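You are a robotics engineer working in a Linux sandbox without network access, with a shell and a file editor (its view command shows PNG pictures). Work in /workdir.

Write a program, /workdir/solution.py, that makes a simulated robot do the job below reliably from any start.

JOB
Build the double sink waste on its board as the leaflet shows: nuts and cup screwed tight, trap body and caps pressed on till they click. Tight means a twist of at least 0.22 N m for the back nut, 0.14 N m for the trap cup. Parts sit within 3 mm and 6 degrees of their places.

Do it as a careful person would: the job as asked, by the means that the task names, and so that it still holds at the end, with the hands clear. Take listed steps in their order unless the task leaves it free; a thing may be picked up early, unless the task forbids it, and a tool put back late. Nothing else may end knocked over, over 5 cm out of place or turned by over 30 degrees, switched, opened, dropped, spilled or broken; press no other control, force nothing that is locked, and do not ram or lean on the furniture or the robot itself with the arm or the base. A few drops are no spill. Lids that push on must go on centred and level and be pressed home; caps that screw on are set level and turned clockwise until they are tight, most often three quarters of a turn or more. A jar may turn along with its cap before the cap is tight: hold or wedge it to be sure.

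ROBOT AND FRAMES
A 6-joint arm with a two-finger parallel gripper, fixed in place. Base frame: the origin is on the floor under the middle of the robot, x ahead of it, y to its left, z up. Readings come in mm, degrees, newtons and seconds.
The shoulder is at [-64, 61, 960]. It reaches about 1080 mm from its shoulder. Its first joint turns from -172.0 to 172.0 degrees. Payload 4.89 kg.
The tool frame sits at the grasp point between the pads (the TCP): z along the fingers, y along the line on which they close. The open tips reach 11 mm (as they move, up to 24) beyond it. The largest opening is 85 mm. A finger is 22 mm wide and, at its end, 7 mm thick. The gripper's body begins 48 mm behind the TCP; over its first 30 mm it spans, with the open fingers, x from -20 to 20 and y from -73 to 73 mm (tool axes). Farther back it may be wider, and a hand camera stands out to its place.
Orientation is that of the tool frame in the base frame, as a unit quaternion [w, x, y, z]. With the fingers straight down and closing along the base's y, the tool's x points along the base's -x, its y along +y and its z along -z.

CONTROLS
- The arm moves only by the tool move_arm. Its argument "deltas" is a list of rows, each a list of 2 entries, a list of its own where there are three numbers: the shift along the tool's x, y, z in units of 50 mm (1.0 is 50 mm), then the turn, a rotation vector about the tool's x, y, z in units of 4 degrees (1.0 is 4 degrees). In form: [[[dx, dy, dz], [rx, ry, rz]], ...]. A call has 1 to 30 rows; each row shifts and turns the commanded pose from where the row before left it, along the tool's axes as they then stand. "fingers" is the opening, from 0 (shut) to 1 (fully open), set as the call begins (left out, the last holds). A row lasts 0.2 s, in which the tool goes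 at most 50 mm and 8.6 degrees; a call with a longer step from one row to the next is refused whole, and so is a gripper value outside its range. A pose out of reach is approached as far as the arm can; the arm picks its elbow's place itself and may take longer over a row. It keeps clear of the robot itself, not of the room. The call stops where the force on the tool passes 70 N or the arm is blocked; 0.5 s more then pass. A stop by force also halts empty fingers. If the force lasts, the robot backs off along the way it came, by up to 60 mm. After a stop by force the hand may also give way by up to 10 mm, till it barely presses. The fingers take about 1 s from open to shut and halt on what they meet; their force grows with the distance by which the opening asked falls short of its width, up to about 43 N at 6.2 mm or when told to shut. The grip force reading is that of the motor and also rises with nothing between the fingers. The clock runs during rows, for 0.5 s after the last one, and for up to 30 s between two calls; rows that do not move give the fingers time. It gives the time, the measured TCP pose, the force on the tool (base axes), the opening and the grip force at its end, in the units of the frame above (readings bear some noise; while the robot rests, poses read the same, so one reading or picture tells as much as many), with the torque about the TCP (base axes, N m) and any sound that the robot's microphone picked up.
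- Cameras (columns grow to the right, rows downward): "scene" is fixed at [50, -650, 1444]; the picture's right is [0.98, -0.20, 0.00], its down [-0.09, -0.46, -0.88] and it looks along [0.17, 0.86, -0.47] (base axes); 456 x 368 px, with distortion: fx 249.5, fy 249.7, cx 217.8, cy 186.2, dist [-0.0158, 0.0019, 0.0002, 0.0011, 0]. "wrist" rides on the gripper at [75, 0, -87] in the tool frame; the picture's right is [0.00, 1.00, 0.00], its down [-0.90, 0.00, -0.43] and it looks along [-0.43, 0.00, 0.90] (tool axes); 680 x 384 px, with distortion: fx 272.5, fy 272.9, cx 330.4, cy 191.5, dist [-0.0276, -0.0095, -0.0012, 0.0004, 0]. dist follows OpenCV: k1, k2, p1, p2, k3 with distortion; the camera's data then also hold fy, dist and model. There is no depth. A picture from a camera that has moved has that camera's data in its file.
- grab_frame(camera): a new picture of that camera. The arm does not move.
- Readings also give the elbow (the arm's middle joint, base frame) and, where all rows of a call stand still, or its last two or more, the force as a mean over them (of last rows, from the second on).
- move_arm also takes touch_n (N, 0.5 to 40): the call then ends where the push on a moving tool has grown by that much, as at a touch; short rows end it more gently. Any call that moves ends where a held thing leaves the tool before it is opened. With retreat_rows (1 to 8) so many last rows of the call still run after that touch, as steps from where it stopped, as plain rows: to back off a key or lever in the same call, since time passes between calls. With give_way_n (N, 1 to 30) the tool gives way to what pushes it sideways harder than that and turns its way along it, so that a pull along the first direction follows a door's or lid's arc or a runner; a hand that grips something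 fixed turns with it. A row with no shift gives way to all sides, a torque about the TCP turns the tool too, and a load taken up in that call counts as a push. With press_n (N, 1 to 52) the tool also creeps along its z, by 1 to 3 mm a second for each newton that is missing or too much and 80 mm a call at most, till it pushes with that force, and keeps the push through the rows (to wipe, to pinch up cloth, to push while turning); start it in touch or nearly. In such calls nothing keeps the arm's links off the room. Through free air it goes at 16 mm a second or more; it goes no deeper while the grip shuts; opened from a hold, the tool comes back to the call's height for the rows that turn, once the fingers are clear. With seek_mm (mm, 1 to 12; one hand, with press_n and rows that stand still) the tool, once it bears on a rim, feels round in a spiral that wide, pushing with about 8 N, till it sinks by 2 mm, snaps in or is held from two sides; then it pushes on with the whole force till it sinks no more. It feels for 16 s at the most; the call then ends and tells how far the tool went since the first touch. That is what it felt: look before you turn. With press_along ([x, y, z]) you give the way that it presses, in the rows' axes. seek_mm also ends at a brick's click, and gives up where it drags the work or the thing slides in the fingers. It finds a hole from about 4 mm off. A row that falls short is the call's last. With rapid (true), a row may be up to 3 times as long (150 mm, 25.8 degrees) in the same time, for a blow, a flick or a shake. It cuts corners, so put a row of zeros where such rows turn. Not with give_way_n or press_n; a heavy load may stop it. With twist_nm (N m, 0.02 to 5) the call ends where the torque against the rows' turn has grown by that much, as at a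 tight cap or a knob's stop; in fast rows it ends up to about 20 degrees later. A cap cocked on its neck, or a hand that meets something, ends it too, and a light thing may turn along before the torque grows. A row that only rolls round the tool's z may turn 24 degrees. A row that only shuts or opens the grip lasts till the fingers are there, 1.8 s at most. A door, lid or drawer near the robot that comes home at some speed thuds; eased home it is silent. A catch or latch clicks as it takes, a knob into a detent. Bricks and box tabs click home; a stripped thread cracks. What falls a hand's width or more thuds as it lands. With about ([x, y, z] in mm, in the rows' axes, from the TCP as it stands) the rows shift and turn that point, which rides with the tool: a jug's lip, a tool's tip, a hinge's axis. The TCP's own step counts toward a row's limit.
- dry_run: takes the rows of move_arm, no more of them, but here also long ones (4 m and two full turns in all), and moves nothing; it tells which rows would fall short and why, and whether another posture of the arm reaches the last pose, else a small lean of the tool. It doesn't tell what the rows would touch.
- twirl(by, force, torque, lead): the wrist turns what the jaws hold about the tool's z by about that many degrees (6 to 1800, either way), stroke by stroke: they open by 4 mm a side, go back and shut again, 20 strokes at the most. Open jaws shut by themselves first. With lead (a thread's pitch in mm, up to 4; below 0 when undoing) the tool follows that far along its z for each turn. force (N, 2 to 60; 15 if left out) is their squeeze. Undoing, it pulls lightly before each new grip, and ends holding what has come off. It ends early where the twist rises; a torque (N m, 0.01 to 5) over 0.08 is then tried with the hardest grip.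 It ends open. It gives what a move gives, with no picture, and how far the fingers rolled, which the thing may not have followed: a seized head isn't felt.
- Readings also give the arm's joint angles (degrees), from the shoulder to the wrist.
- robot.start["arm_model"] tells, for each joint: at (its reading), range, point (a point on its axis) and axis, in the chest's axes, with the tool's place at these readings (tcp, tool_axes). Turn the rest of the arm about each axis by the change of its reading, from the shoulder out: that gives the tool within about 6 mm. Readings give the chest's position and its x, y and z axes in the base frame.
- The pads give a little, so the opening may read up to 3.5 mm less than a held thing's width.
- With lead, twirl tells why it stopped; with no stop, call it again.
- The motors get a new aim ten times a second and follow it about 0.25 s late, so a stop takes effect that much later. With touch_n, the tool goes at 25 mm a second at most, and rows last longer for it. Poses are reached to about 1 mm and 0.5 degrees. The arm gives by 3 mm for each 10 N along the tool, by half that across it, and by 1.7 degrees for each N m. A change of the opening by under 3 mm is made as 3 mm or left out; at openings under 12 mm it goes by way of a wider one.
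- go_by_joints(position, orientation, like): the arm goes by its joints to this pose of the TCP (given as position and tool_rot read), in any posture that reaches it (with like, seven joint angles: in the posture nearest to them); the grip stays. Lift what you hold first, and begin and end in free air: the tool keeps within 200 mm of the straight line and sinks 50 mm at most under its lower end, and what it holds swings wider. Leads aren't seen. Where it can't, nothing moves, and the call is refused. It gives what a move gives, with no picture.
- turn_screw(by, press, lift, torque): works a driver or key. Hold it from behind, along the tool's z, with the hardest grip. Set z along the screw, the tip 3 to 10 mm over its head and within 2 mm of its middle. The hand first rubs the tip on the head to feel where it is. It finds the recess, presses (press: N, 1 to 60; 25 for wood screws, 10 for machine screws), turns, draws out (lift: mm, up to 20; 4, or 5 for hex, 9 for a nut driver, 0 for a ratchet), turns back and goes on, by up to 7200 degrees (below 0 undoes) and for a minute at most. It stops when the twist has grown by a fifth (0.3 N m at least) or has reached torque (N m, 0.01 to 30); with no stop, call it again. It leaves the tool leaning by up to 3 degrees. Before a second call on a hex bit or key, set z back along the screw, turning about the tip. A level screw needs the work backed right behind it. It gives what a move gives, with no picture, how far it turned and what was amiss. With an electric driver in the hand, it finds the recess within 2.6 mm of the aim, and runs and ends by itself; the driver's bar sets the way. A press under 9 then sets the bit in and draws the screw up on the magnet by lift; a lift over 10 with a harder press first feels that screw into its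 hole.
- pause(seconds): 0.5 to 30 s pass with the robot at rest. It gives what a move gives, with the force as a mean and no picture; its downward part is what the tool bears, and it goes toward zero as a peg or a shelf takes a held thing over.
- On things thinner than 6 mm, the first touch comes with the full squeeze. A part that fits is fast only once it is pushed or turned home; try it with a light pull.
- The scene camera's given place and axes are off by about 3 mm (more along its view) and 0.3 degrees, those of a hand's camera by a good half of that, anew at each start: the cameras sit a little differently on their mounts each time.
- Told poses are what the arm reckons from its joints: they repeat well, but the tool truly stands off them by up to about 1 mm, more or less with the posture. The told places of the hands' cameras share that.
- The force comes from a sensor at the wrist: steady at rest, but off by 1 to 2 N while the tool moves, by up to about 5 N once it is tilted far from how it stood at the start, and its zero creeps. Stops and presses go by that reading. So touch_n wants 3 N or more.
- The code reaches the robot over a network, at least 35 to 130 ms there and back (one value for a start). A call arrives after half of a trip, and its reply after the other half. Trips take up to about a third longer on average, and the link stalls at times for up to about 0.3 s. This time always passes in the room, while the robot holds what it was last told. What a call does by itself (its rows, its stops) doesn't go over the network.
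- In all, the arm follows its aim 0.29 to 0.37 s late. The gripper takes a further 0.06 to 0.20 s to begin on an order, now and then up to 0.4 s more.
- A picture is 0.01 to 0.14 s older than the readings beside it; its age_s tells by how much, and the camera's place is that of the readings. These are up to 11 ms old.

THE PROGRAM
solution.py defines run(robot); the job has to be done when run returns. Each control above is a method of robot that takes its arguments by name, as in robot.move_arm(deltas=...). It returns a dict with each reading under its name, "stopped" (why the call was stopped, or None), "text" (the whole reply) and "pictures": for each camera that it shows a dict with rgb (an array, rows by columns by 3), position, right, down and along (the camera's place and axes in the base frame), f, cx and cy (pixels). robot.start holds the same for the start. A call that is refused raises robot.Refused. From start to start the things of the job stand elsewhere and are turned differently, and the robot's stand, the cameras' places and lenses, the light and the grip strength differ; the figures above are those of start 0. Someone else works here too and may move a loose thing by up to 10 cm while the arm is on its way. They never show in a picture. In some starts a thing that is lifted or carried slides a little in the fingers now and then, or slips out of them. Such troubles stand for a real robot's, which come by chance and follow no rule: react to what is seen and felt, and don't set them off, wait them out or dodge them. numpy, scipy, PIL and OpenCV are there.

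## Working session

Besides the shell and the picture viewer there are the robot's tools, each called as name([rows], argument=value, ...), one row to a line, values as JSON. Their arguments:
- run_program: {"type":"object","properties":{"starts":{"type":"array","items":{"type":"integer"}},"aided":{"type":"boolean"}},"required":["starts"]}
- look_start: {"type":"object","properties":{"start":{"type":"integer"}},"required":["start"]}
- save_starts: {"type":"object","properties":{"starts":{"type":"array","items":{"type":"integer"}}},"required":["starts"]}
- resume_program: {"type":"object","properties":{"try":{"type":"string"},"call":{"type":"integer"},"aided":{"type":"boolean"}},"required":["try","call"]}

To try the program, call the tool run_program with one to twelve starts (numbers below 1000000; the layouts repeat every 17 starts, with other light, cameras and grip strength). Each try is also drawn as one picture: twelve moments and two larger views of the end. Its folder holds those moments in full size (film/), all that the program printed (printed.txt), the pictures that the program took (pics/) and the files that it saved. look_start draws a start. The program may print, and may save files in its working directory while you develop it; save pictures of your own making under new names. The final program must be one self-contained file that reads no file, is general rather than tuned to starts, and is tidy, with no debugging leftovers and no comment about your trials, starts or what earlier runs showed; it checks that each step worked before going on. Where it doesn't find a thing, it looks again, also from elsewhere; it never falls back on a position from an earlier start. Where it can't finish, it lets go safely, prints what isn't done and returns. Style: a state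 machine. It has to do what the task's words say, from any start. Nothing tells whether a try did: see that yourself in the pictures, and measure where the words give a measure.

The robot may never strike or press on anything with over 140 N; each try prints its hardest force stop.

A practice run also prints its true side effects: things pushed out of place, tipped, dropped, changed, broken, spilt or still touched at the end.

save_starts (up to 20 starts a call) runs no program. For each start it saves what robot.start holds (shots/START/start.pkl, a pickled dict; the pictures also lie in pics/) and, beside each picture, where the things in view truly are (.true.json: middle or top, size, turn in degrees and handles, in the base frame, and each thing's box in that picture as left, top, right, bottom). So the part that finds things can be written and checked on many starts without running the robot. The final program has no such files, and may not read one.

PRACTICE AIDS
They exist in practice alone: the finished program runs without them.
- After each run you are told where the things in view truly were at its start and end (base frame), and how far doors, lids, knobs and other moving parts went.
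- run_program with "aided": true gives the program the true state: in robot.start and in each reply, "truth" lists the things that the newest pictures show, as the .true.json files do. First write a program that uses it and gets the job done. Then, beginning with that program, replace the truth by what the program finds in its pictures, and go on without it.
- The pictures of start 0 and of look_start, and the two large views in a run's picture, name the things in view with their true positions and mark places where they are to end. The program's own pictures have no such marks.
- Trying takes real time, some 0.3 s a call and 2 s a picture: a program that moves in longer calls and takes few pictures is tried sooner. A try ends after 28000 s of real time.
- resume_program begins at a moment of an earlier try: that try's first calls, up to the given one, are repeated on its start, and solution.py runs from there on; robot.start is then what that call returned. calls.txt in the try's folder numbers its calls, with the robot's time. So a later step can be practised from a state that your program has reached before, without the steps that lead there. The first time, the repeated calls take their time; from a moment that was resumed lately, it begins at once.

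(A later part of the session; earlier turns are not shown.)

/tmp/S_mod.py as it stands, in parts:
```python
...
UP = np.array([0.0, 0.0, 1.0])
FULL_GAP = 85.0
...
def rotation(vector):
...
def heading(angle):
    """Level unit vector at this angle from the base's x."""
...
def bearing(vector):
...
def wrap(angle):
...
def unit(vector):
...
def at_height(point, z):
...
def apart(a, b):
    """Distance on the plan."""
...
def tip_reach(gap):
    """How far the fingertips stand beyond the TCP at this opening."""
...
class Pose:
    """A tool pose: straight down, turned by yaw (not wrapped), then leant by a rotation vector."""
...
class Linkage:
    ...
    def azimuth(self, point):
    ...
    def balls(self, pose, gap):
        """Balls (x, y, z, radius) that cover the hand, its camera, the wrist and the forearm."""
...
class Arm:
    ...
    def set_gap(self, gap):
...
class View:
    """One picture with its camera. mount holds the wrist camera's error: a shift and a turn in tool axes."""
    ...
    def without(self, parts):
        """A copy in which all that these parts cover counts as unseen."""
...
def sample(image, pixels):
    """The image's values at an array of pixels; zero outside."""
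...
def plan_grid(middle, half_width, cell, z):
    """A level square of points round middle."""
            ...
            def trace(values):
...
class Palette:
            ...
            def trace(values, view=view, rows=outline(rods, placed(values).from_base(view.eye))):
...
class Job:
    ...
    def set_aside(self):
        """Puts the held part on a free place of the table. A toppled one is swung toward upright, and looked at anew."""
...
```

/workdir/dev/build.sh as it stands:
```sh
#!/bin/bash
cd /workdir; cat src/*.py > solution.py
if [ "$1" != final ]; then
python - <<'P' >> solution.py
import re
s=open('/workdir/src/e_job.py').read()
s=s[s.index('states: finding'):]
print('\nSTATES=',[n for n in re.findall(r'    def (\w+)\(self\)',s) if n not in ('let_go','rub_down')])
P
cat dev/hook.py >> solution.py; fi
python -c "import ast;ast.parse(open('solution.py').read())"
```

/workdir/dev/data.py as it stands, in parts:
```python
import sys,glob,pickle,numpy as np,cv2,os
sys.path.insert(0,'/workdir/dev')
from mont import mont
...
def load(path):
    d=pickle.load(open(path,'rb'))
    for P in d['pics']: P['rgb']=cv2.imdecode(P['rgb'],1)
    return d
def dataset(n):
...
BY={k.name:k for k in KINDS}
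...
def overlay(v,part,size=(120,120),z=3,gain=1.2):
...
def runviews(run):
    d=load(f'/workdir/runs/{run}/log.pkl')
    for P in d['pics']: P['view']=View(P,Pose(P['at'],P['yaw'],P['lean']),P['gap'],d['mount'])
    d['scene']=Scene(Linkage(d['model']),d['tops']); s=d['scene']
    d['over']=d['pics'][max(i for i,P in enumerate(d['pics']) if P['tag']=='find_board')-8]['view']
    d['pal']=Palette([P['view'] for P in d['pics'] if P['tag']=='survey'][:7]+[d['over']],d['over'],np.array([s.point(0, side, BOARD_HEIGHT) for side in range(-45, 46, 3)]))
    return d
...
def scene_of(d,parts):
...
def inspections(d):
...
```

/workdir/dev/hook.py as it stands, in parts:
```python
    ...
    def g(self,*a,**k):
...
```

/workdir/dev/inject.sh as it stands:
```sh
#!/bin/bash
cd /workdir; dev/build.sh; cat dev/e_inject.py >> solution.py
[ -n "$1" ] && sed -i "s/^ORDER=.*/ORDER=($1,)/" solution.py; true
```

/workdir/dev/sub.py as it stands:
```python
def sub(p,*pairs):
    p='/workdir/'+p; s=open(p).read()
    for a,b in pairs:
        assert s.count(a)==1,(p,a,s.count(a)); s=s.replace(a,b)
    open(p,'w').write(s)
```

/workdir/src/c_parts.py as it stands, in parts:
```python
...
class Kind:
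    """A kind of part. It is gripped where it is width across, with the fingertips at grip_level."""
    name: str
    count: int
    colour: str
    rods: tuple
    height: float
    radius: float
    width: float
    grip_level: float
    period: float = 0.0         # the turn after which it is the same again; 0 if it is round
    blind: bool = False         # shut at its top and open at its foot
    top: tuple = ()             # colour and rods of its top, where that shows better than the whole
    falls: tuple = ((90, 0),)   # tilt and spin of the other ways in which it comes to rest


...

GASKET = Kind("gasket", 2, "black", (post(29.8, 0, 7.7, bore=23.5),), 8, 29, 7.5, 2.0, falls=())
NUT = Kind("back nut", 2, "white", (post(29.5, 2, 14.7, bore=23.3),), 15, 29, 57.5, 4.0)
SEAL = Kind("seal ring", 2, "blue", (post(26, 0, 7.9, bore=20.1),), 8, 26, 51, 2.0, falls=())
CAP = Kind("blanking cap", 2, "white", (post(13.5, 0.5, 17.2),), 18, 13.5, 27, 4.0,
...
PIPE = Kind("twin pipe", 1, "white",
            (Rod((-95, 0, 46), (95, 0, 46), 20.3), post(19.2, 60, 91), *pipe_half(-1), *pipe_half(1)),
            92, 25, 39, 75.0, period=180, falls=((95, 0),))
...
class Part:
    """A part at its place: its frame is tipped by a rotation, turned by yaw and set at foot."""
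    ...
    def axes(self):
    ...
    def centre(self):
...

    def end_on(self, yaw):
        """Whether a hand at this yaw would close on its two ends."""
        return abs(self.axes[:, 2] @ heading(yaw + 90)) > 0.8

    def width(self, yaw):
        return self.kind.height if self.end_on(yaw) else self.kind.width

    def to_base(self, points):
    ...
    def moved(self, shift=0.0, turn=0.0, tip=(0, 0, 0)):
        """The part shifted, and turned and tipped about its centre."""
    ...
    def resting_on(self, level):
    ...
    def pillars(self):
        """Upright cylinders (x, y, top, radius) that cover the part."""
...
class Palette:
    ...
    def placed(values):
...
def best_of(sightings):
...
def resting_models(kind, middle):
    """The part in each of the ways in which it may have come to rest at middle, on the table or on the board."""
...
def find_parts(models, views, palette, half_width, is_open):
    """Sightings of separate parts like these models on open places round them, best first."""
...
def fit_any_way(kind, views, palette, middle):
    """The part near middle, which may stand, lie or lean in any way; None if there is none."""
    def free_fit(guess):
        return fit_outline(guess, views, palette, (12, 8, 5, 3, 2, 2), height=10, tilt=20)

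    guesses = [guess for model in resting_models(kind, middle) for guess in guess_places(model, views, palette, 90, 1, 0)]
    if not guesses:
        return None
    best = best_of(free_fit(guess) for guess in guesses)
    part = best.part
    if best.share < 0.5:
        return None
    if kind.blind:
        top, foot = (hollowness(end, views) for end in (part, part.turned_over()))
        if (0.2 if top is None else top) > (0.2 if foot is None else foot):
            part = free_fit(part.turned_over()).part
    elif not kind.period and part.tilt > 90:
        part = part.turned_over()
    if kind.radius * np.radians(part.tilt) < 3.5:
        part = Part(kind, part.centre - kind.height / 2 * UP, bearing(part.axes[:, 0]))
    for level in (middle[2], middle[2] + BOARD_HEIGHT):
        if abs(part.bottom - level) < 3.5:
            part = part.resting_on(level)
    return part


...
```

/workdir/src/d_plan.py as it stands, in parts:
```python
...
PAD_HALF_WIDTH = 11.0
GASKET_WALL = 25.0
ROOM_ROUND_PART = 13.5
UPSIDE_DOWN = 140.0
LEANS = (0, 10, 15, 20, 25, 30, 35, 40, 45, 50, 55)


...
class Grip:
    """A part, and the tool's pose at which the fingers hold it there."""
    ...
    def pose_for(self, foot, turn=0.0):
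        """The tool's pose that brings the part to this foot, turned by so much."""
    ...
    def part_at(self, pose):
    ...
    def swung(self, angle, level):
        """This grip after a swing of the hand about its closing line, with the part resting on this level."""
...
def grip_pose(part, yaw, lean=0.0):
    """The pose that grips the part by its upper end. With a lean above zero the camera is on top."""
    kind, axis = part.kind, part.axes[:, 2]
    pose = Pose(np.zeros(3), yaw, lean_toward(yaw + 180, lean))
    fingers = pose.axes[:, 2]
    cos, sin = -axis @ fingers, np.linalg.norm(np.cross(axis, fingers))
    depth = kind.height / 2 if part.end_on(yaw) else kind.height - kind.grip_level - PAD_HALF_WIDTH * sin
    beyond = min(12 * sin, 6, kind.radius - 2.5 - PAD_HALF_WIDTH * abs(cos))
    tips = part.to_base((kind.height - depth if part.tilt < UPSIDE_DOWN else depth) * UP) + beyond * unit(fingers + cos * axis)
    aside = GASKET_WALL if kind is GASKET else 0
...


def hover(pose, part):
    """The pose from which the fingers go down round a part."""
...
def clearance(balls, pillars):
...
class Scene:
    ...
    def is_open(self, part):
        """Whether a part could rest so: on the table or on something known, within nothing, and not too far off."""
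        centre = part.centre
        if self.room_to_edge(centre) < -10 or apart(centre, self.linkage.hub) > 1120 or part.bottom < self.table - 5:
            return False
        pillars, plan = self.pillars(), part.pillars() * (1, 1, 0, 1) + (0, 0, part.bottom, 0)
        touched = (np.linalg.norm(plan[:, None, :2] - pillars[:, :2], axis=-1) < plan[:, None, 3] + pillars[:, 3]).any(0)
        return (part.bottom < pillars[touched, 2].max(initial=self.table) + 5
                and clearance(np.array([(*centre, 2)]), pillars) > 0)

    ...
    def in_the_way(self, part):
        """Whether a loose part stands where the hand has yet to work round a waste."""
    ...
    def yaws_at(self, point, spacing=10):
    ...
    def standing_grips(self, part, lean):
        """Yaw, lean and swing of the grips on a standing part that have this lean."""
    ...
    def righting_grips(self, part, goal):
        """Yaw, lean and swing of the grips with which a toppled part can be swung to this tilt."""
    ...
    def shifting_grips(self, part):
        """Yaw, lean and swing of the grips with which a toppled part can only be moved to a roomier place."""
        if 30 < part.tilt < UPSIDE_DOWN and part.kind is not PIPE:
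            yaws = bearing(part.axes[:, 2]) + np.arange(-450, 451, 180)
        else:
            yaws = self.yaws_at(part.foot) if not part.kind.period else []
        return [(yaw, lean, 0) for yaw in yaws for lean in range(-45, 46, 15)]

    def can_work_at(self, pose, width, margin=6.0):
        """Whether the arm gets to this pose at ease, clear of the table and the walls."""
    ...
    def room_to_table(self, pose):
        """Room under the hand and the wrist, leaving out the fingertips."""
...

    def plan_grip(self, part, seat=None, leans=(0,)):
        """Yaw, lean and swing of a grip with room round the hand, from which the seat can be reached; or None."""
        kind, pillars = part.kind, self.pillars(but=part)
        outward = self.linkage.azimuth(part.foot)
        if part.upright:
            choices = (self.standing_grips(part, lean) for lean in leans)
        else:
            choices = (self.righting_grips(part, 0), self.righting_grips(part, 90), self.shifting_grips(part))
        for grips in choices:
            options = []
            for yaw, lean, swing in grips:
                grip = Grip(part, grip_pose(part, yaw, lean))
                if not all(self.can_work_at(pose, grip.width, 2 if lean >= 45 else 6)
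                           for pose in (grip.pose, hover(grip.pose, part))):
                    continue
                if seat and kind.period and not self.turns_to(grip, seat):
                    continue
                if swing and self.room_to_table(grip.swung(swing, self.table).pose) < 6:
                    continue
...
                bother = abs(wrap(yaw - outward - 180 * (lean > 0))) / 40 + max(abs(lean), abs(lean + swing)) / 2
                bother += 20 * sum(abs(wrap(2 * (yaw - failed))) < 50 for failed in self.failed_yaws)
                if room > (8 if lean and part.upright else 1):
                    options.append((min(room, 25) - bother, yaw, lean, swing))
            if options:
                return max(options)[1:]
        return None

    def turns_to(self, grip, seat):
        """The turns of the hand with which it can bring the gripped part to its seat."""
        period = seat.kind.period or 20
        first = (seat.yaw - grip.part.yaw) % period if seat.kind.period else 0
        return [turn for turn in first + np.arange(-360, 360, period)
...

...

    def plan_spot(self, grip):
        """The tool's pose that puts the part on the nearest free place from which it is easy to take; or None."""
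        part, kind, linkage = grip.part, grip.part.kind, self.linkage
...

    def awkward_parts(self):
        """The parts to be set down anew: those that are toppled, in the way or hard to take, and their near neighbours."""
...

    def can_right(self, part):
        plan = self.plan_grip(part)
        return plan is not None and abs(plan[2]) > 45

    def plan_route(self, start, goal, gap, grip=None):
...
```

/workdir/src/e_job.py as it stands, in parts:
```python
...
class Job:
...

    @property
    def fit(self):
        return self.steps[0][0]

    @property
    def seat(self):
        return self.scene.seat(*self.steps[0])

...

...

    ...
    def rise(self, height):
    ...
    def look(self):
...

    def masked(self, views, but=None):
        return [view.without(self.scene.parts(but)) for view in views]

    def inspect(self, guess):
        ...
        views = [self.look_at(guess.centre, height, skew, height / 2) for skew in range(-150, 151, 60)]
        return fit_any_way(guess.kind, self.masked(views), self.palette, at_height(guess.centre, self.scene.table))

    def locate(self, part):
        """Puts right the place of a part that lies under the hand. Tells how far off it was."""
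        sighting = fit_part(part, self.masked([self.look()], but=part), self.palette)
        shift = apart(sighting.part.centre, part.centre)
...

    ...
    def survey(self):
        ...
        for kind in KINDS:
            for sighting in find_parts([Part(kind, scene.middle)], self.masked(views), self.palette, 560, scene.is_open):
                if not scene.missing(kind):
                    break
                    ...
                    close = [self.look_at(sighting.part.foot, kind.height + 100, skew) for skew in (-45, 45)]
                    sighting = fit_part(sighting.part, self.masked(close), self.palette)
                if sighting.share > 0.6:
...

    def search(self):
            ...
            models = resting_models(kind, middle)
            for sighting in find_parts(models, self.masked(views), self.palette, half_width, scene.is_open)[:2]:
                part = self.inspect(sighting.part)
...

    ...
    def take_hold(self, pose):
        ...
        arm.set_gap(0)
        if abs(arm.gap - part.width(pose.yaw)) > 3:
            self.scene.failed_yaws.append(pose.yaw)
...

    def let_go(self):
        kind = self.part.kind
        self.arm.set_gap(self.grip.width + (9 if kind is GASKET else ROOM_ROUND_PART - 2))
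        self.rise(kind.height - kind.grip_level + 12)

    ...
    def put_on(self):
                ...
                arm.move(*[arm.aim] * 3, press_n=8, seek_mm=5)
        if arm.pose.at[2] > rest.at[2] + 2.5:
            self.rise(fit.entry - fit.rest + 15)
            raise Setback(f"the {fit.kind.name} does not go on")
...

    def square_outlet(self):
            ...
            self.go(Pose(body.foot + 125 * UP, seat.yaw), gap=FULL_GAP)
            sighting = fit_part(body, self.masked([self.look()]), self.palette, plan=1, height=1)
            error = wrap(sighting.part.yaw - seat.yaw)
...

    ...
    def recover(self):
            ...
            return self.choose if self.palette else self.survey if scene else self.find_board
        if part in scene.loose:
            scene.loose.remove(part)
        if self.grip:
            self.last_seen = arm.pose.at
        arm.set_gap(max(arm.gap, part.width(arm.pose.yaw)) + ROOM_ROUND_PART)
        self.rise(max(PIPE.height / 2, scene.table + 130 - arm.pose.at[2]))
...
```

```bash
cd /workdir; cat > /tmp/ed3.py <<'E'
import sys; sys.path.insert(0,'/workdir/dev')
from sub import sub
sub('src/c_parts.py',
('''    blind: bool = False ''','''    wall: float = 0.0           # of a ring: the radius at which the fingers can take it by its wall
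    blind: bool = False '''),
('8, 29, 7.5, 2.0, falls=())','8, 29, WALL_WIDTH, 2.0, wall=25, falls=())'),
('15, 29, 57.5, 4.0)','15, 29, 57.5, 4.0, wall=25)'),
('8, 26, 51, 2.0, falls=())','8, 26, 51, 2.0, wall=21.5, falls=())'),
('''GASKET = Kind(''','''WALL_WIDTH = 7.5
GASKET = Kind('''),
('''    def end_on(self, yaw):''','''    @property
    def by_wall(self):
        """Whether it is taken by its wall: the soft gasket always, another ring where it leans on something."""
        return self.kind is GASKET or (self.kind.wall > 0 and not self.upright and self.tilt < 55)

    def end_on(self, yaw):'''),
('''        return abs(self.axes[:, 2] @ heading(yaw + 90)) > 0.8
''','''        return abs(self.axes[:, 2] @ heading(yaw + 90)) > 0.83
'''),
('''        return self.kind.height if self.end_on(yaw) else self.kind.width
''','''        return self.kind.height if self.end_on(yaw) else WALL_WIDTH if self.by_wall else self.kind.width
'''),
('''    if kind.radius * np.radians(part.tilt) < 3.5:
''','''    if part.tilt < 20 and part.summit - part.bottom < kind.height + 6:
'''))
sub('src/d_plan.py',
('GASKET_WALL = 25.0\n',''),
('''    kind, axis = part.kind, part.axes[:, 2]
    pose = Pose(np.zeros(3)''','''    kind, axis = part.kind, UP if part.by_wall else part.axes[:, 2]
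    pose = Pose(np.zeros(3)'''),
('''    tips = part.to_base((kind.height - depth if part.tilt < UPSIDE_DOWN else depth) * UP) + beyond * unit(fingers + cos * axis)
    aside = GASKET_WALL if kind is GASKET else 0
    return pose.placed(tips - tip_reach(part.width(yaw)) * fingers + aside * heading(yaw + 90))
''','''    level = kind.height - depth if part.tilt < UPSIDE_DOWN else depth
    aside = part.by_wall * kind.wall * unit(heading(yaw + 90) @ part.axes * (1, 1, 0))
    tips = part.to_base(level * UP + aside) + beyond * unit(fingers + cos * axis)
    return pose.placed(tips - tip_reach(part.width(yaw)) * fingers)
'''),
('''                and clearance(np.array([(*centre, 2)]), pillars) > 0)''','''                and clearance(np.array([(*centre, 2)]), pillars[pillars[:, 2] > self.table + LOW_RING]) > 0)'''),
('UPSIDE_DOWN = 140.0\n','UPSIDE_DOWN = 140.0\nLOW_RING = 10.0\n'),
('''        if 30 < part.tilt < UPSIDE_DOWN and part.kind is not PIPE:
            yaws = bearing(part.axes[:, 2]) + np.arange(-450, 451, 180)
        else:
            yaws = self.yaws_at(part.foot) if not part.kind.period else []
        return [(yaw, lean, 0) for yaw in yaws for lean in range(-45, 46, 15)]
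''','''        if 30 < part.tilt < UPSIDE_DOWN and not part.by_wall:
            yaws = bearing(part.axes[:, 2]) + np.arange(-540, 541, 90)
        else:
            yaws = bearing(part.axes[:, 0]) + np.arange(-450, 451, 180 if part.kind.period else 15)
        return [(yaw, lean, 0) for yaw in yaws for lean in range(-45, 46, 15) if part.width(yaw) < FULL_GAP]
'''),
('''            choices = (self.standing_grips(part, lean) for lean in leans)
        else:
            choices = (self.righting_grips(part, 0), self.righting_grips(part, 90), self.shifting_grips(part))
        for grips in choices:
''','''            choices = [(self.standing_grips(part, lean), 8 if lean else 1) for lean in leans]
        else:
            choices = [(self.righting_grips(part, goal), 1) for goal in (0, 90) if not part.by_wall]
            choices.append((self.shifting_grips(part), -6))
        for grips, least_room in choices:
'''),
('''                if room > (8 if lean and part.upright else 1):
                    options.append((min(room, 25) - bother, yaw, lean, swing))
''','''                if room > least_room:
                    options.append((min(room, 25) + 10 * min(room - 1, 0) - bother, yaw, lean, swing))
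'''))
sub('src/e_job.py',
('''    def masked(self, views, but=None):
        return [view.without(self.scene.parts(but)) for view in views]
''','''    def masked(self, views, sought):
        """The views without the other parts, but for low rings of another colour, on which this one may lie."""
        others = [part for part in self.scene.parts(sought) if part.kind is sought.kind or part.kind.height > LOW_RING]
        return [view.without(others) for view in views]
'''),
('return fit_any_way(guess.kind, self.masked(views), self.palette,','return fit_any_way(guess.kind, self.masked(views, guess), self.palette,'),
('self.masked([self.look()], but=part)','self.masked([self.look()], part)'),
('''            for sighting in find_parts([Part(kind, scene.middle)], self.masked(views), self.palette, 560, scene.is_open):
''','''            model = Part(kind, scene.middle)
            for sighting in find_parts([model], self.masked(views, model), self.palette, 560, scene.is_open):
'''),
('self.masked(close), self.palette)','self.masked(close, model), self.palette)'),
('find_parts(models, self.masked(views), self.palette','find_parts(models, self.masked(views, models[0]), self.palette'),
('self.masked([self.look()]), self.palette, plan=1','self.masked([self.look()], body), self.palette, plan=1'),
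('if abs(arm.gap - part.width(pose.yaw)) > 3:','if abs(arm.gap - part.width(pose.yaw)) > (3 if part.upright else 5):'),
('(9 if kind is GASKET else ROOM_ROUND_PART - 2))','(9 if self.part.by_wall else ROOM_ROUND_PART - 2))'),
('''        if arm.pose.at[2] > rest.at[2] + 2.5:
            self.rise(fit.entry''','''        if arm.pose.at[2] > rest.at[2] + 6:
            self.rise(fit.entry'''),
('arm.set_gap(max(arm.gap, part.width(arm.pose.yaw)) + ROOM_ROUND_PART)','arm.set_gap(max(arm.gap, part.width(arm.pose.yaw) + ROOM_ROUND_PART))'),
('''        if part in scene.loose:
            scene.loose.remove(part)
''','''        if part in scene.loose:
            scene.loose.remove(part)
        self.vain_searches = []
'''))
E
python /tmp/ed3.py; dev/build.sh
export OMP_NUM_THREADS=1 OPENBLAS_NUM_THREADS=1
cat > /tmp/t25.py <<'E'
import sys,time; sys.path.insert(0,'/workdir/dev')
from data import *
for run in sys.argv[1:]:
  d=runviews(run); last=None
  for i,(n,mid,parts,t) in inspections(d):
    if not t or t['tilt'] in(0,180) and n not in('blanking cap','trap body','trap cup') or t['centre'][2]<600: continue
    if last is not None and apart(last,t['centre'])<10: continue
    last=t['centre']
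    sc=scene_of(d,parts); V=[P['view'].without([p for p in sc.parts() if p.kind.name==n or p.kind.height>10]) for P in d['pics'][i-5:i+1]]
    p=fit_any_way(BY[n],V,d['pal'],mid)
    if p is None: print(run,i,n,'None',t['centre'],t['tilt']); continue
    t0=time.time(); g=sc.plan_grip(p,leans=LEANS); s=''
    if g and not p.upright:
        G=Grip(p,grip_pose(p,*g[:2])); s='w %.0f room %.0f tipz %.0f'%(G.width,clearance(sc.linkage.balls(G.pose,G.width+13.5),sc.pillars()),G.pose.at[2]+tip_reach(G.width)*G.pose.axes[2,2]-sc.table)
        s+=' spot %s'%(sc.plan_spot(G.swung(g[2],sc.table)) is not None)
    print(run,i,n,'err %.0f'%apart(p.centre,t['centre']),'tilt %.0f/%d'%(p.tilt,t['tilt']),'open',sc.is_open(p),g and np.round(g),s,'%.0fs'%(time.time()-t0),flush=True)
E
python /tmp/t25.py 040_start53 040_start55 038_start56 > /tmp/a.txt 2>&1 & sleep 2; python /tmp/t25.py 040_start77 040_start61 038_start59 038_start60 > /tmp/b.txt 2>&1; wait; cat /tmp/a.txt /tmp/b.txt
```

```text
Still running in the background as job /tmp/bash_jobs.1000/58d7a182aedf (pid 8081).
```

```bash
cat /tmp/a.txt /tmp/b.txt
```

```text
040_start77 112 seal ring err 0 tilt 26/27 open True [3. 0. 0.] w 8 room 7 tipz 7 spot True 1s
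040_start77 149 twin pipe err 1 tilt 90/90 open True [-45.   0.   0.] w 39 room 4 tipz 19 spot True 13s
040_start77 158 twin pipe err 1 tilt 91/90 open True [39.  0. -1.] w 39 room 95 tipz 19 spot True 0s
040_start77 167 twin pipe err 1 tilt 91/90 open True [-140.  -35.   91.] w 39 room 152 tipz 18 spot True 0s
040_start77 190 blanking cap None [389.0, -465.0, 729.0] 0
040_start61 66 gasket err 1 tilt 10/170 open True [150.   0.   0.] w 8 room 10 tipz 3 spot True 1s
040_start61 159 blanking cap err 2 tilt 0/0 open True [26.  0.  0.]  0s
040_start61 173 blanking cap err 1 tilt 0/0 open True [38.  0.  0.]  0s
040_start61 187 trap body err 14 tilt 90/90 open True [-145.  -10.    0.] w 50 room 5 tipz 23 spot True 2s
040_start61 205 trap body err 14 tilt 90/90 open True [143.  45. -90.] w 50 room 117 tipz 23 spot True 0s
040_start61 214 trap body err 15 tilt 90/90 open True [98.  0.  0.] w 50 room 82 tipz 23 spot True 1s
040_start61 232 trap body err 14 tilt 90/90 open True [-56. -30.  90.] w 50 room 137 tipz 23 spot True 0s
040_start61 241 trap body err 15 tilt 0/0 open True [55.  0.  0.]  0s
040_start61 256 dip tube None [602.0, -40.0, 734.0] 90
040_start61 292 trap cup err 3 tilt 90/90 open True [114. -45.  90.] w 58 room 28 tipz 23 spot True 0s
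040_start61 301 trap cup err 1 tilt 0/0 open True [9. 0. 0.]  0s
```

```bash
cd /workdir; ps aux | grep t25 | head -3; free -m; kill -- -$(cat /tmp/bash_jobs.1000/58d7a182aedf/pid); export OMP_NUM_THREADS=1 OPENBLAS_NUM_THREADS=1
sed -i '1s/^/import faulthandler; faulthandler.dump_traceback_later(100,exit=True)\n/' /tmp/t25.py; python /tmp/t25.py 040_start53 2>&1 | tail -20
```

```text
agent     8129 16.6  0.0   4320  2680 ?        S    09:58   0:00 grep t25
               total        used        free      shared  buff/cache   available
Mem:            3984        2670        1399          13          77        1314
Swap:              0           0           0
040_start53 34 gasket err 0 tilt 10/10 open True [-75.   0.   0.] w 8 room 13 tipz 3 spot True 1s
040_start53 165 back nut err 1 tilt 23/23 open True [45.  0.  0.] w 8 room 12 tipz 7 spot True 1s
040_start53 290 seal ring err 1 tilt 30/31 open True [30.  0.  0.] w 8 room 4 tipz 6 spot True 1s
040_start53 299 seal ring None [663.0, 468.0, 740.0] 43
040_start53 373 blanking cap err 0 tilt 0/0 open True [29.  0.  0.]  0s
040_start53 387 blanking cap err 1 tilt 0/0 open True [37.  0.  0.]  0s
040_start53 401 trap body err 14 tilt 180/180 open True [186.  45. -90.] w 50 room 122 tipz 67 spot True 13s
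040_start53 410 trap body err 14 tilt 90/90 open True [-58.  35. -90.] w 50 room 33 tipz 23 spot True 0s
040_start53 419 trap body err 14 tilt 0/0 open True [46.  0.  0.]  0s
Timeout (0:01:40)!
Thread 0x00007fd1f6902780 (most recent call first):
  File "/tmp/S_mod.py", line ??? in bearing
  <invalid frame>
```

```bash
cd /workdir; cat > /tmp/ed4.py <<'E'
import sys; sys.path.insert(0,'/workdir/dev')
from sub import sub
s=open('/workdir/src/d_plan.py').read()
a=s.index('    def plan_spot(self, grip):'); b=s.index('    def awkward_parts(self):')
new='''    def free_places(self, part, pillars):
        """Feet and turns with which the part has room on the table, the roomy and near ones first."""
        cell, half_width = 5, 700
        grid = plan_grid(self.middle, half_width, cell, part.foot[2])
        free = np.zeros(grid.shape[:2], np.uint8)
        cv2.fillConvexPoly(free, ((self.edge[:, 0] - grid[0, 0, :2])[:, ::-1] / cell).round().astype(np.int32), 1)
        inland = cell * ndimage.distance_transform_edt(free)
        for x, y, _, radius in pillars / cell - (*grid[0, 0, :2] / cell, 0, 0):
            cv2.circle(free, (round(y), round(x)), round(radius), 0, -1)
        room_at = np.where(inland > 55, cell * ndimage.distance_transform_edt(free), 0)
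        spacing, ample = (3, 38) if part.tilt < 45 else (8, 120)
        feet = grid[::spacing, ::spacing].reshape(-1, 3)
        feet = feet[abs(np.linalg.norm((feet - self.linkage.hub)[:, :2], axis=1) - 665) < 215]
        places = []
        for turn in range(-360, 361, 30):
            shape = (part.pillars() - (*part.foot, 0))
            index = ((feet - grid[0, 0])[:, None] + shape[:, :3] @ rotation(turn * UP).T)[..., :2] / cell
            room = (sample(room_at, index[..., ::-1]) - shape[:, 3]).min(1)
            cost = np.linalg.norm(feet - part.foot, axis=1) + abs(turn) / 10 - 20 * np.minimum(room, ample)
            places += [(cost[k], feet[k], turn) for k in np.flatnonzero(room > 12)]
        return [place[1:] for place in sorted(places, key=lambda place: place[0])]

    def plan_spot(self, grip):
        """The tool's pose that puts the part on a free place from which it is easy to take; or None."""
        pillars = np.vstack([self.pillars(), self.blocked])
        for foot, turn in self.free_places(grip.part, pillars)[:8000]:
            pose = grip.pose_for(foot, turn)
            if not self.can_work_at(pose, grip.width):
                continue
            spot = grip.part_at(pose)
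            if (self.can_work_at(hover(pose, spot), grip.width)
                    and clearance(self.linkage.balls(pose, grip.width + ROOM_ROUND_PART), pillars) > 10
                    and not self.in_the_way(spot) and (spot.tilt < 45 or self.can_right(spot))):
                return pose
        return None

'''
open('/workdir/src/d_plan.py','w').write(s[:a]+new+s[b:])
sub('src/d_plan.py',
('''        plan = self.plan_grip(part)
        return plan is not None and abs(plan[2]) > 45
''','''        return self.best_grip(part, self.righting_grips(part, 0 if part.tilt < UPSIDE_DOWN else 90), 1) is not None
'''))
s=open('/workdir/src/d_plan.py').read()
a=s.index('    def plan_grip(self, part'); b=s.index('    def turns_to(self')
new='''    def best_grip(self, part, grips, least_room, seat=None):
        """Of these grips, the handiest with enough room round the hand, from which the seat can be reached; or None."""
        pillars, outward, options = self.pillars(but=part), self.linkage.azimuth(part.foot), []
        for yaw, lean, swing in grips:
            grip = Grip(part, grip_pose(part, yaw, lean))
            margin = 2 if lean >= 45 else 6
            if not all(self.can_work_at(pose, grip.width, margin) for pose in (grip.pose, hover(grip.pose, part))):
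                continue
            if seat and part.kind.period and not self.turns_to(grip, seat):
                continue
            if swing and self.room_to_table(grip.swung(swing, self.table).pose) < 6:
                continue
            room = clearance(self.linkage.balls(grip.pose, grip.width + ROOM_ROUND_PART), pillars)
            bother = abs(wrap(yaw - outward - 180 * (lean > 0))) / 40 + max(abs(lean), abs(lean + swing)) / 2
            bother += 20 * sum(abs(wrap(2 * (yaw - failed))) < 50 for failed in self.failed_yaws)
            if room > least_room:
                options.append((min(room, 25) + 10 * min(room - 1, 0) - bother, yaw, lean, swing))
        return max(options)[1:] if options else None

    def plan_grip(self, part, seat=None, leans=(0,)):
        """Yaw, lean and swing of a grip of the first sort that can be made on this part; or None."""
        if part.upright:
            sorts = [(self.standing_grips(part, lean), 8 if lean else 1) for lean in leans]
        else:
            sorts = [(self.righting_grips(part, goal), 1) for goal in (0, 90) if not part.by_wall]
            sorts.append((self.shifting_grips(part), -6))
        return next(filter(None, (self.best_grip(part, grips, room, seat) for grips, room in sorts)), None)

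'''
open('/workdir/src/d_plan.py','w').write(s[:a]+new+s[b:])
E
python /tmp/ed4.py; dev/build.sh; export OMP_NUM_THREADS=1 OPENBLAS_NUM_THREADS=1
python - <<'E'
import re
s=open('/workdir/dev/data.py').read()
s=s.replace("""    for P in d['pics']: P['rgb']=cv2.imdecode(P['rgb'],1)
""","""    for P in d['pics']: P['rgb']=cv2.imdecode(P['rgb'],1)
""")
s=s.replace("""    d=load(f'/workdir/runs/{run}/log.pkl')
    for P in d['pics']: P['view']=View(P,Pose(P['at'],P['yaw'],P['lean']),P['gap'],d['mount'])
""","""    d=pickle.load(open(f'/workdir/runs/{run}/log.pkl','rb')); mount=d['mount']
    class Lazy(dict):
        def __missing__(P,k):
            if k!='view': raise KeyError(k)
            return View(dict(P,rgb=cv2.imdecode(P['rgb'],1)),Pose(P['at'],P['yaw'],P['lean']),P['gap'],mount)
    d['pics']=[Lazy(P) for P in d['pics']]
""")
open('/workdir/dev/data.py','w').write(s)
E
sed -i 's/dump_traceback_later(100/dump_traceback_later(500/' /tmp/t25.py
sed -i "s/        s+=' spot %s'%(sc.plan_spot(G.swung(g\[2\],sc.table)) is not None)/        sp=sc.plan_spot(G.swung(g[2],sc.table)); s+=' spot %s'%(sp and ((sp.at-sc.middle)@rotation(sc.back*UP))[:2].round())/; s/^    last=t\['centre'\]/    last=t['centre']\n    if t['tilt']==0: continue/" /tmp/t25.py
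python /tmp/t25.py 040_start53 040_start55 038_start56 > /tmp/a.txt 2>&1 & sleep 2; python /tmp/t25.py 040_start77 040_start61 038_start59 038_start60 > /tmp/b.txt 2>&1; wait; cat /tmp/a.txt /tmp/b.txt
```

```text
040_start53 34 gasket err 0 tilt 10/10 open True [-75.   0.   0.] w 8 room 13 tipz 3 spot [  29. -228.] 1s
040_start53 165 back nut err 1 tilt 23/23 open True [45.  0.  0.] w 8 room 12 tipz 7 spot [-147.  -82.] 2s
040_start53 290 seal ring err 1 tilt 30/31 open True [30.  0.  0.] w 8 room 4 tipz 6 spot [-52. 247.] 2s
040_start53 299 seal ring None [663.0, 468.0, 740.0] 43
040_start53 401 trap body err 14 tilt 180/180 open True [186.  45. -90.] w 50 room 122 tipz 67 spot [-12. 289.] 1s
040_start53 410 trap body err 14 tilt 90/90 open True [-58.  35. -90.] w 50 room 33 tipz 23 spot [-31. 285.] 0s
040_start53 434 dip tube err 0 tilt 89/90 open True [28. 15.  0.] w 46 room -5 tipz 9 spot [ -2. 309.] 1s
040_start55 128 twin pipe err 0 tilt 90/90 open True [172.  15.   0.] w 39 room 1 tipz 19 spot [  31. -301.] 1s
038_start56 31 twin pipe err 0 tilt 90/90 open True [-4.  0. -0.] w 39 room 17 tipz 19 spot [ 11. 412.] 1s
038_start56 40 twin pipe err 1 tilt 91/90 open True [-60.  45. -91.] w 39 room 34 tipz 18 spot [  5. 384.] 0s
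038_start56 93 trap body err 14 tilt 90/90 open True [25.  0. -0.] w 50 room 35 tipz 23 spot [ -83. -409.] 0s
038_start56 102 trap body err 14 tilt 90/90 open True [113.  35. -90.] w 50 room 7 tipz 23 spot [ 78. 279.] 0s
040_start77 112 seal ring err 0 tilt 26/27 open True [3. 0. 0.] w 8 room 7 tipz 7 spot [-131.   33.] 2s
040_start77 149 twin pipe err 1 tilt 90/90 open True [-45.   0.   0.] w 39 room 4 tipz 19 spot [ 57. 395.] 1s
040_start77 158 twin pipe err 1 tilt 91/90 open True [39.  0. -1.] w 39 room 95 tipz 19 spot [ 48. 396.] 1s
040_start77 167 twin pipe err 1 tilt 91/90 open True [-140.  -35.   91.] w 39 room 152 tipz 18 spot [ 62. 418.] 0s
040_start61 66 gasket err 1 tilt 10/170 open True [150.   0.   0.] w 8 room 10 tipz 3 spot [-157.  134.] 1s
040_start61 187 trap body err 14 tilt 90/90 open True [-145.  -10.    0.] w 50 room 5 tipz 23 spot [ 192. -400.] 1s
040_start61 205 trap body err 14 tilt 90/90 open True [143.  45. -90.] w 50 room 117 tipz 23 spot [-122.  300.] 0s
040_start61 214 trap body err 15 tilt 90/90 open True [98.  0.  0.] w 50 room 82 tipz 23 spot [  30. -389.] 1s
040_start61 232 trap body err 14 tilt 90/90 open True [-56. -30.  90.] w 50 room 137 tipz 23 spot [-144.  293.] 0s
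040_start61 256 dip tube None [602.0, -40.0, 734.0] 90
040_start61 292 trap cup err 3 tilt 90/90 open True [114. -45.  90.] w 58 room 28 tipz 23 spot [ 151. -273.] 0s
038_start59 32 twin pipe err 1 tilt 91/90 open True [-10.   0.  -1.] w 39 room 4 tipz 19 spot [ -61. -369.] 1s
038_start60 165 dip tube err 1 tilt 90/90 open True [-43.   0.   0.] w 46 room 5 tipz 8 spot [101. 444.] 1s
```

```bash
cd /workdir; export OMP_NUM_THREADS=1 OPENBLAS_NUM_THREADS=1
python - <<'E'
import sys; sys.path.insert(0,'/workdir/dev')
from sub import sub
sub('src/c_parts.py',('''    best = best_of(free_fit(guess) for guess in guesses)
''','''    if kind.wall:
        guesses += [guesses[0].moved(tip=35 * heading(way)).resting_on(middle[2]) for way in range(0, 360, 60)]
    best = best_of(free_fit(guess) for guess in guesses)
'''))
E
cat > /tmp/t26.py <<'E'
import sys,time; sys.path.insert(0,'/workdir/dev')
from data import *
for run,idx in (('040_start53',299),('040_start61',256)):
  d=runviews(run)
  n,mid,parts,t=d['pics'][idx]['inspect']
  sc=scene_of(d,parts); V=[P['view'].without([p for p in sc.parts() if p.kind.name==n or p.kind.height>10]) for P in d['pics'][idx-5:idx+1]]
  p=fit_any_way(BY[n],V,d['pal'],mid); print(mid,t['centre'],t['tilt'],p and (p.centre,p.tilt,sc.is_open(p),sc.plan_grip(p)))
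  if idx==299:
    cv2.imwrite('/tmp/e.png',np.hstack([overlay(v,p or Part(BY[n],np.array(t['centre'],float)),(110,110),2) for v in V]))
d=runviews('040_start53')
for i,P in enumerate(d['pics']):
    if 'search' in P and P['search'][0]=='gasket' and i>100:
        n,foot,hw,nv,parts=P['search']; sc=scene_of(d,parts)
        V=[P['view'].without([p for p in sc.parts() if p.kind.name==n or p.kind.height>10]) for P in d['pics'][i-nv+1:i+1]]
        print(i,hw,[(x.part.centre.round(),round(x.share,2)) for x in find_parts(resting_models(BY[n],at_height(foot,sc.table)),V,d['pal'],hw,sc.is_open)])
        if i>115: break
E
python /tmp/t26.py
```

```text
[663.09 470.5  719.71] [663.0, 468.0, 740.0] 43 None
[497.41  69.02 720.31] [602.0, -40.0, 734.0] 90 None
105 220 [(array([567., 562., 724.]), np.float64(0.81))]
112 640 [(array([567., 562., 724.]), np.float64(0.57))]
119 640 [(array([566., 562., 724.]), np.float64(0.64))]
```

View /tmp/e.png

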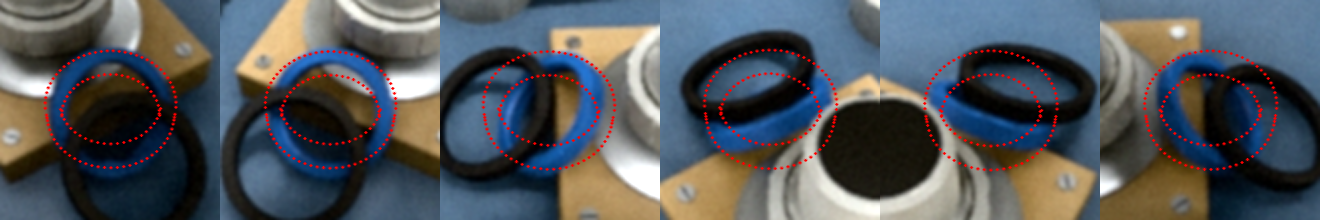

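```bash
cd /workdir; dev/inject.sh; rm -rf dev/src_v2; cp -r src dev/src_v2
```

```text
(no output)
```

run_program(starts=[54,57,62,66], aided=true)

```text
start 54: the program ran to its end; ended at 2802 s after 1494 calls; force stops 0; side effects: none; picture: runs/041_start54/film.png
truly, at the start (base frame, mm): twin pipe middle [824.0, 246.0, 766.0], turned -85.0 degrees; gasket middle [588.0, 139.0, 724.0], turned -56.0 degrees; seal ring middle [722.0, 561.0, 724.0], turned 53.0 degrees; gasket middle [805.0, -23.0, 724.0], turned -10.0 degrees; seal ring middle [566.0, 43.0, 724.0], turned -22.0 degrees; dip tube middle [558.0, -56.0, 743.0], turned 33.0 degrees; back nut middle [612.0, 459.0, 727.0], turned -168.0 degrees; blanking cap middle [549.0, 292.0, 729.0], turned 142.0 degrees; back nut middle [790.0, -123.0, 727.0], turned -131.0 degrees; blanking cap middle [605.0, 217.0, 729.0], turned -21.0 degrees; trap body middle [854.0, 478.0, 754.0], turned 54.0 degrees; trap cup middle [666.0, -40.0, 744.0], turned 108.0 degrees
truly, at the end (base frame, mm): 
pick: the gasket is not where it was
FAILED gasket there is no gasket that the hand can get at
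pick: the fingers met something on their way down to the blanking cap
FAILED blanking cap there is no blanking cap that the hand can get at
FAILED trap body there is no trap body that the hand can get at
choose: there is no trap body that the hand can get at
not done: trap body
not done: dip tube
not done: trap cup
drops 8 vain [] calls 1494 time 2801.9 cpu 523

start 57: the program ran to its end; ended at 2640 s after 1252 calls; force stops 0; side effects: none; picture: runs/041_start57/film.png
truly, at the start (base frame, mm): twin pipe middle [605.0, 365.0, 766.0], turned 4.0 degrees; gasket middle [722.0, 536.0, 724.0], turned -109.0 degrees; seal ring middle [448.0, 457.0, 724.0], turned 126.0 degrees; gasket middle [782.0, -51.0, 724.0], turned -37.0 degrees; seal ring middle [507.0, 286.0, 724.0], turned -176.0 degrees; dip tube middle [830.0, 32.0, 743.0], turned -124.0 degrees; back nut middle [782.0, 633.0, 727.0], turned 31.0 degrees; blanking cap middle [505.0, 170.0, 729.0], turned -30.0 degrees; back nut middle [557.0, 86.0, 727.0], turned 178.0 degrees; blanking cap middle [719.0, 185.0, 729.0], turned -27.0 degrees; trap body middle [595.0, 679.0, 754.0], turned 41.0 degrees; trap cup middle [681.0, 65.0, 744.0], turned -126.0 degrees
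truly, at the end (base frame, mm): twin pipe middle [610.0, 300.0, 821.0], turned -90.0 degrees; seal ring middle [610.0, 410.0, 771.0], turned -148.0 degrees; back nut middle [610.0, 410.0, 757.0], turned 147.0 degrees; blanking cap middle [610.0, 232.0, 855.0], turned 39.0 degrees; back nut middle [610.0, 190.0, 757.0], turned 169.0 degrees; blanking cap middle [610.0, 368.0, 855.0], turned 69.0 degrees; trap body middle [625.0, 300.0, 880.0], turned -90.0 degrees; trap cup middle [610.0, 300.0, 927.0], turned 159.0 degrees; leaflet middle [876.0, 293.0, 853.0], turned -89.0 degrees
pick: the grip on the trap cup is 28.5 mm wide
drops 12 vain [] calls 1252 time 2639.6 cpu 385

start 62: the program ran to its end; ended at 5242 s after 2668 calls; force stops 0; side effects: none; picture: runs/041_start62/film.png
truly, at the start (base frame, mm): twin pipe middle [879.0, 242.0, 766.0], turned -85.0 degrees; gasket middle [674.0, 620.0, 724.0], turned 97.0 degrees; seal ring middle [580.0, 433.0, 724.0], turned -46.0 degrees; gasket middle [701.0, -33.0, 724.0], turned 8.0 degrees; seal ring middle [622.0, -39.0, 724.0], turned -12.0 degrees; dip tube middle [719.0, -161.0, 743.0], turned 31.0 degrees; back nut middle [790.0, 456.0, 727.0], turned 66.0 degrees; blanking cap middle [674.0, 125.0, 729.0], turned 176.0 degrees; back nut middle [632.0, 284.0, 727.0], turned -39.0 degrees; blanking cap middle [791.0, -63.0, 729.0], turned 175.0 degrees; trap body middle [930.0, 589.0, 754.0], turned 45.0 degrees; trap cup middle [890.0, 52.0, 744.0], turned -172.0 degrees
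truly, at the end (base frame, mm): twin pipe middle [760.0, 250.0, 821.0], turned -90.0 degrees; gasket middle [760.0, 360.0, 746.0], turned -116.0 degrees; seal ring middle [760.0, 360.0, 771.0], turned -51.0 degrees; gasket middle [760.0, 140.0, 746.0], turned 14.0 degrees; dip tube middle [723.0, -163.0, 743.0], turned 32.0 degrees; back nut middle [760.0, 360.0, 757.0], turned 54.0 degrees; blanking cap middle [136.0, 127.0, 59.0], turned -10.0 degrees; back nut middle [760.0, 140.0, 757.0], turned -52.0 degrees; blanking cap middle [760.0, 182.0, 855.0], turned 176.0 degrees; trap body middle [774.0, 250.0, 880.0], turned -91.0 degrees; trap cup middle [760.0, 250.0, 927.0], turned -173.0 degrees; leaflet middle [1035.0, 250.0, 853.0], turned -90.0 degrees
pick: the gasket is not where it was
put_on: the twin pipe does not go on
FAILED blanking cap there is no blanking cap that the hand can get at
pick: the part slipped out of the fingers
FAILED dip tube there is no dip tube that the hand can get at
drops 11 vain ['blanking cap', 'dip tube'] calls 2668 time 5241.9 cpu 993

start 66: the program ran to its end; ended at 2278 s after 1142 calls; force stops 0; side effects: waste cap1 on the floor; picture: runs/041_start66/film.png
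truly, at the start (base frame, mm): twin pipe middle [757.0, 284.0, 766.0], turned -90.0 degrees; gasket middle [682.0, 593.0, 724.0], turned 120.0 degrees; seal ring middle [601.0, 663.0, 724.0], turned 1.0 degrees; gasket middle [521.0, 201.0, 724.0], turned -128.0 degrees; seal ring middle [569.0, -28.0, 724.0], turned 53.0 degrees; dip tube middle [708.0, -34.0, 743.0], turned 6.0 degrees; back nut middle [531.0, 409.0, 727.0], turned 18.0 degrees; blanking cap middle [482.0, 495.0, 729.0], turned 82.0 degrees; back nut middle [816.0, -2.0, 727.0], turned -17.0 degrees; blanking cap middle [555.0, 549.0, 729.0], turned 129.0 degrees; trap body middle [823.0, 558.0, 754.0], turned 9.0 degrees; trap cup middle [543.0, 108.0, 744.0], turned -14.0 degrees
truly, at the end (base frame, mm): twin pipe middle [660.0, 301.0, 821.0], turned -90.0 degrees; gasket middle [660.0, 410.0, 746.0], turned 147.0 degrees; seal ring middle [660.0, 410.0, 771.0], turned 4.0 degrees; gasket middle [660.0, 190.0, 746.0], turned -124.0 degrees; seal ring middle [660.0, 190.0, 771.0], turned 51.0 degrees; dip tube middle [708.0, -34.0, 743.0], turned 6.0 degrees; back nut middle [660.0, 190.0, 757.0], turned 7.0 degrees; back nut middle [660.0, 410.0, 757.0], turned 18.0 degrees; blanking cap middle [660.0, 233.0, 855.0], turned 168.0 degrees; trap body middle [883.0, 550.0, 754.0], turned -152.0 degrees; trap cup middle [543.0, 108.0, 744.0], turned -14.0 degrees
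FAILED blanking cap there is no blanking cap that the hand can get at
FAILED trap body there is no trap body that the hand can get at
choose: there is no trap body that the hand can get at
not done: trap body
not done: dip tube
not done: trap cup
drops 9 vain ['blanking cap'] calls 1142 time 2277.9 cpu 378
```

```bash
cd /workdir; cat > dev/tr.sh <<'E'
#!/bin/bash
grep "DROPPED\|ANY\|!!\|FAILED\|== set_aside" /workdir/runs/$1/trace.txt | grep -v injected | sed 's/centre //; s/ yaw [-0-9]*//; s/bottom/b/; s/\.0,/,/g; s/\.0\]/]/g; s/ TRUE//; s/\.[0-9]//g; s/== set_aside.*/ASIDE/' | tr -s ' ' | uniq -c | sed 's/^ *1 //' | cut -c1-130
E
chmod +x dev/tr.sh; dev/tr.sh 041_start54 | head -60;  echo; dev/tr.sh 041_start66 | sed -n '/DROPPED blank/,$p' | head -30
```

```text
ASIDE
!! Setback the gasket is not where it was
 ANY gasket [551 186. 724] b 720 tilt 0 dir 0 ([551, 186, 724], 0, [720, 728])
DROPPED gasket at [ -7. -86. 122.]
!! GiveUp there is no gasket that the hand can get at
FAILED gasket
DROPPED back nut at [ 0. -110. 118.]
 ANY gasket [599 217. 724] b 720 tilt 0 dir 0 ([599, 216, 724], 180, [720, 728])
 ANY back nut [677 183. 745] b 738 tilt 0 dir 0 ([677, 183, 745], 0, [738, 753])
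DROPPED back nut at [ 20. -6. 117.]
 ANY None ([710, 90, 757], 0, [750, 765])
 ANY back nut [599 217. 719] b 711 tilt 0 dir 0 ([710, 90, 757], 0, [750, 765])
 ANY None ([710, 90, 757], 0, [750, 765])
 ANY back nut [599 216 719] b 712 tilt 0 dir 0 ([710, 90, 757], 0, [750, 765])
 ANY back nut [806 121 748] b 720 tilt 60 dir -141 ([806, 121, 748], 120, [710, 787])
ASIDE
 ANY back nut [820 -5. 727] b 720 tilt 0 dir 0 ([820, -5, 727], 180, [720, 735])
DROPPED seal ring at [ 1. -110. 118.]
 ANY seal ring [590 82 724] b 720 tilt 0 dir 0 []
DROPPED seal ring at [ 7. 221. 118.]
 ANY gasket [599 216 724] b 720 tilt 0 dir 0 []
 ANY seal ring [726. 489. 724] b 720 tilt 0 dir 0 []
DROPPED twin pipe at [ 24. 10. 194.]
 ANY twin pipe [820 221 745] b 720 tilt 90 dir 1 []
ASIDE
 ANY twin pipe [707 579 745] b 720 tilt 91 dir 121 []
ASIDE
 ANY twin pipe [650 601 745] b 720 tilt 91 dir 151 []
ASIDE
 ANY twin pipe [594 625 766] b 720 tilt 0 dir 0 []
DROPPED blanking cap at [-21. -49. 189.]
 ANY blanking cap [641 183 731] b 720 tilt 167 dir -62 []
ASIDE
 ANY blanking cap [ 802 -148 734] b 720 tilt 87 dir -115 []
ASIDE
 ANY blanking cap [ 789 -184 729] b 720 tilt 0 dir 0 []
!! Setback the fingers met something on their way down to the blanking cap
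 ANY gasket [599 217. 724] b 720 tilt 0 dir 0 []
 ANY blanking cap [601 217 729] b 720 tilt 0 dir 0 []
!! GiveUp there is no blanking cap that the hand can get at
FAILED blanking cap
DROPPED trap body at [ 38. 106. 247.]
 ANY trap body [954 470. 750] b 720 tilt 90 dir -160 []
!! GiveUp there is no trap body that the hand can get at
FAILED trap body

DROPPED blanking cap at [-33. -20. 187.]
     16  ANY None ([555, 549, 729], 0, [720, 738])
!! GiveUp there is no blanking cap that the hand can get at
FAILED blanking cap
DROPPED trap body at [ 72. 143. 247.]
 ANY trap body [889 537. 754] b 720 tilt 180 dir 169 ([883, 550, 754], 180, [720, 788])
      8  ANY None ([660, 233, 855], 0, [846, 864])
!! GiveUp there is no trap body that the hand can get at
FAILED trap body
```

```bash
cd /workdir; dev/tr.sh 041_start62 | sed -n '/DROPPED twin/,$p' | head -70
```

```text
DROPPED twin pipe at [ 30. -2. 193.]
 ANY twin pipe [874 237. 744] b 719 tilt 90 dir 6 ([875, 237, 745], 90, [720, 770])
ASIDE
 ANY twin pipe [736 -3 745. ] b 719 tilt 90 dir 96 ([736, -4, 745], 90, [720, 770])
ASIDE
 ANY twin pipe [630 -44 765] b 719 tilt 0 dir 0 ([630, -45, 766], 0, [720, 812])
!! Setback the twin pipe does not go on
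ASIDE
DROPPED blanking cap at [-21. -82. 188.]
      7  ANY None ([791, -63, 729], 0, [720, 738])
 ANY None ([136, 127, 59], 90, [44, 75])
      3  ANY None ([791, -63, 729], 0, [720, 738])
 ANY None ([136, 127, 59], 90, [44, 75])
      2  ANY None ([791, -63, 729], 0, [720, 738])
!! GiveUp there is no blanking cap that the hand can get at
FAILED blanking cap
DROPPED trap body at [-11. 127. 248.]
 ANY None ([676, 717, 745], 90, [706, 785])
 ANY trap body [690 718 749] b 719 tilt 90 dir 96 ([676, 717, 745], 90, [706, 785])
      8  ANY None ([760, 181, 855], 0, [846, 864])
ASIDE
 ANY trap body [664 597 748] b 719 tilt 91 dir -84 ([678, 598, 745], 90, [706, 784])
ASIDE
 ANY trap body [674 540 753] b 719 tilt 0 dir 0 ([688, 545, 754], 0, [720, 788])
!! Slipped the part slipped out of the fingers
 ANY trap body [654 537 753] b 719 tilt 0 dir 0 ([668, 542, 754], 0, [720, 788])
      8  ANY None ([760, 181, 855], 0, [846, 864])
DROPPED dip tube at [ -41. -411. 244.]
 ANY blanking cap [ 722 -162 758] b 749 tilt 176 dir -65 ([761, 182, 855], 0, [846, 864])
 ANY None ([761, 182, 855], 0, [846, 864])
 ANY blanking cap [ 722 -162 758] b 749 tilt 176 dir -66 ([761, 182, 855], 0, [846, 864])
      3  ANY None ([761, 182, 855], 0, [846, 864])
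 ANY blanking cap [ 722 -162 758] b 749 tilt 179 dir -21 ([761, 182, 855], 0, [846, 864])
 ANY None ([761, 182, 855], 0, [846, 864])
     15  ANY None ([723, -163, 743], 0, [720, 766])
!! GiveUp there is no dip tube that the hand can get at
FAILED dip tube
DROPPED trap cup at [ 129. -198. 203.]
 ANY trap cup [889 52 744. ] b 719 tilt 0 dir 0 ([890, 52, 744], 0, [720, 769])
      5  ANY None ([761, 182, 855], 0, [846, 864])
 ANY blanking cap [ 722 -162 758. ] b 749 tilt 177 dir 84 ([761, 182, 855], 0, [846, 864])
 ANY None ([761, 182, 855], 0, [846, 864])
      8  ANY None ([723, -163, 743], 0, [720, 766])
```

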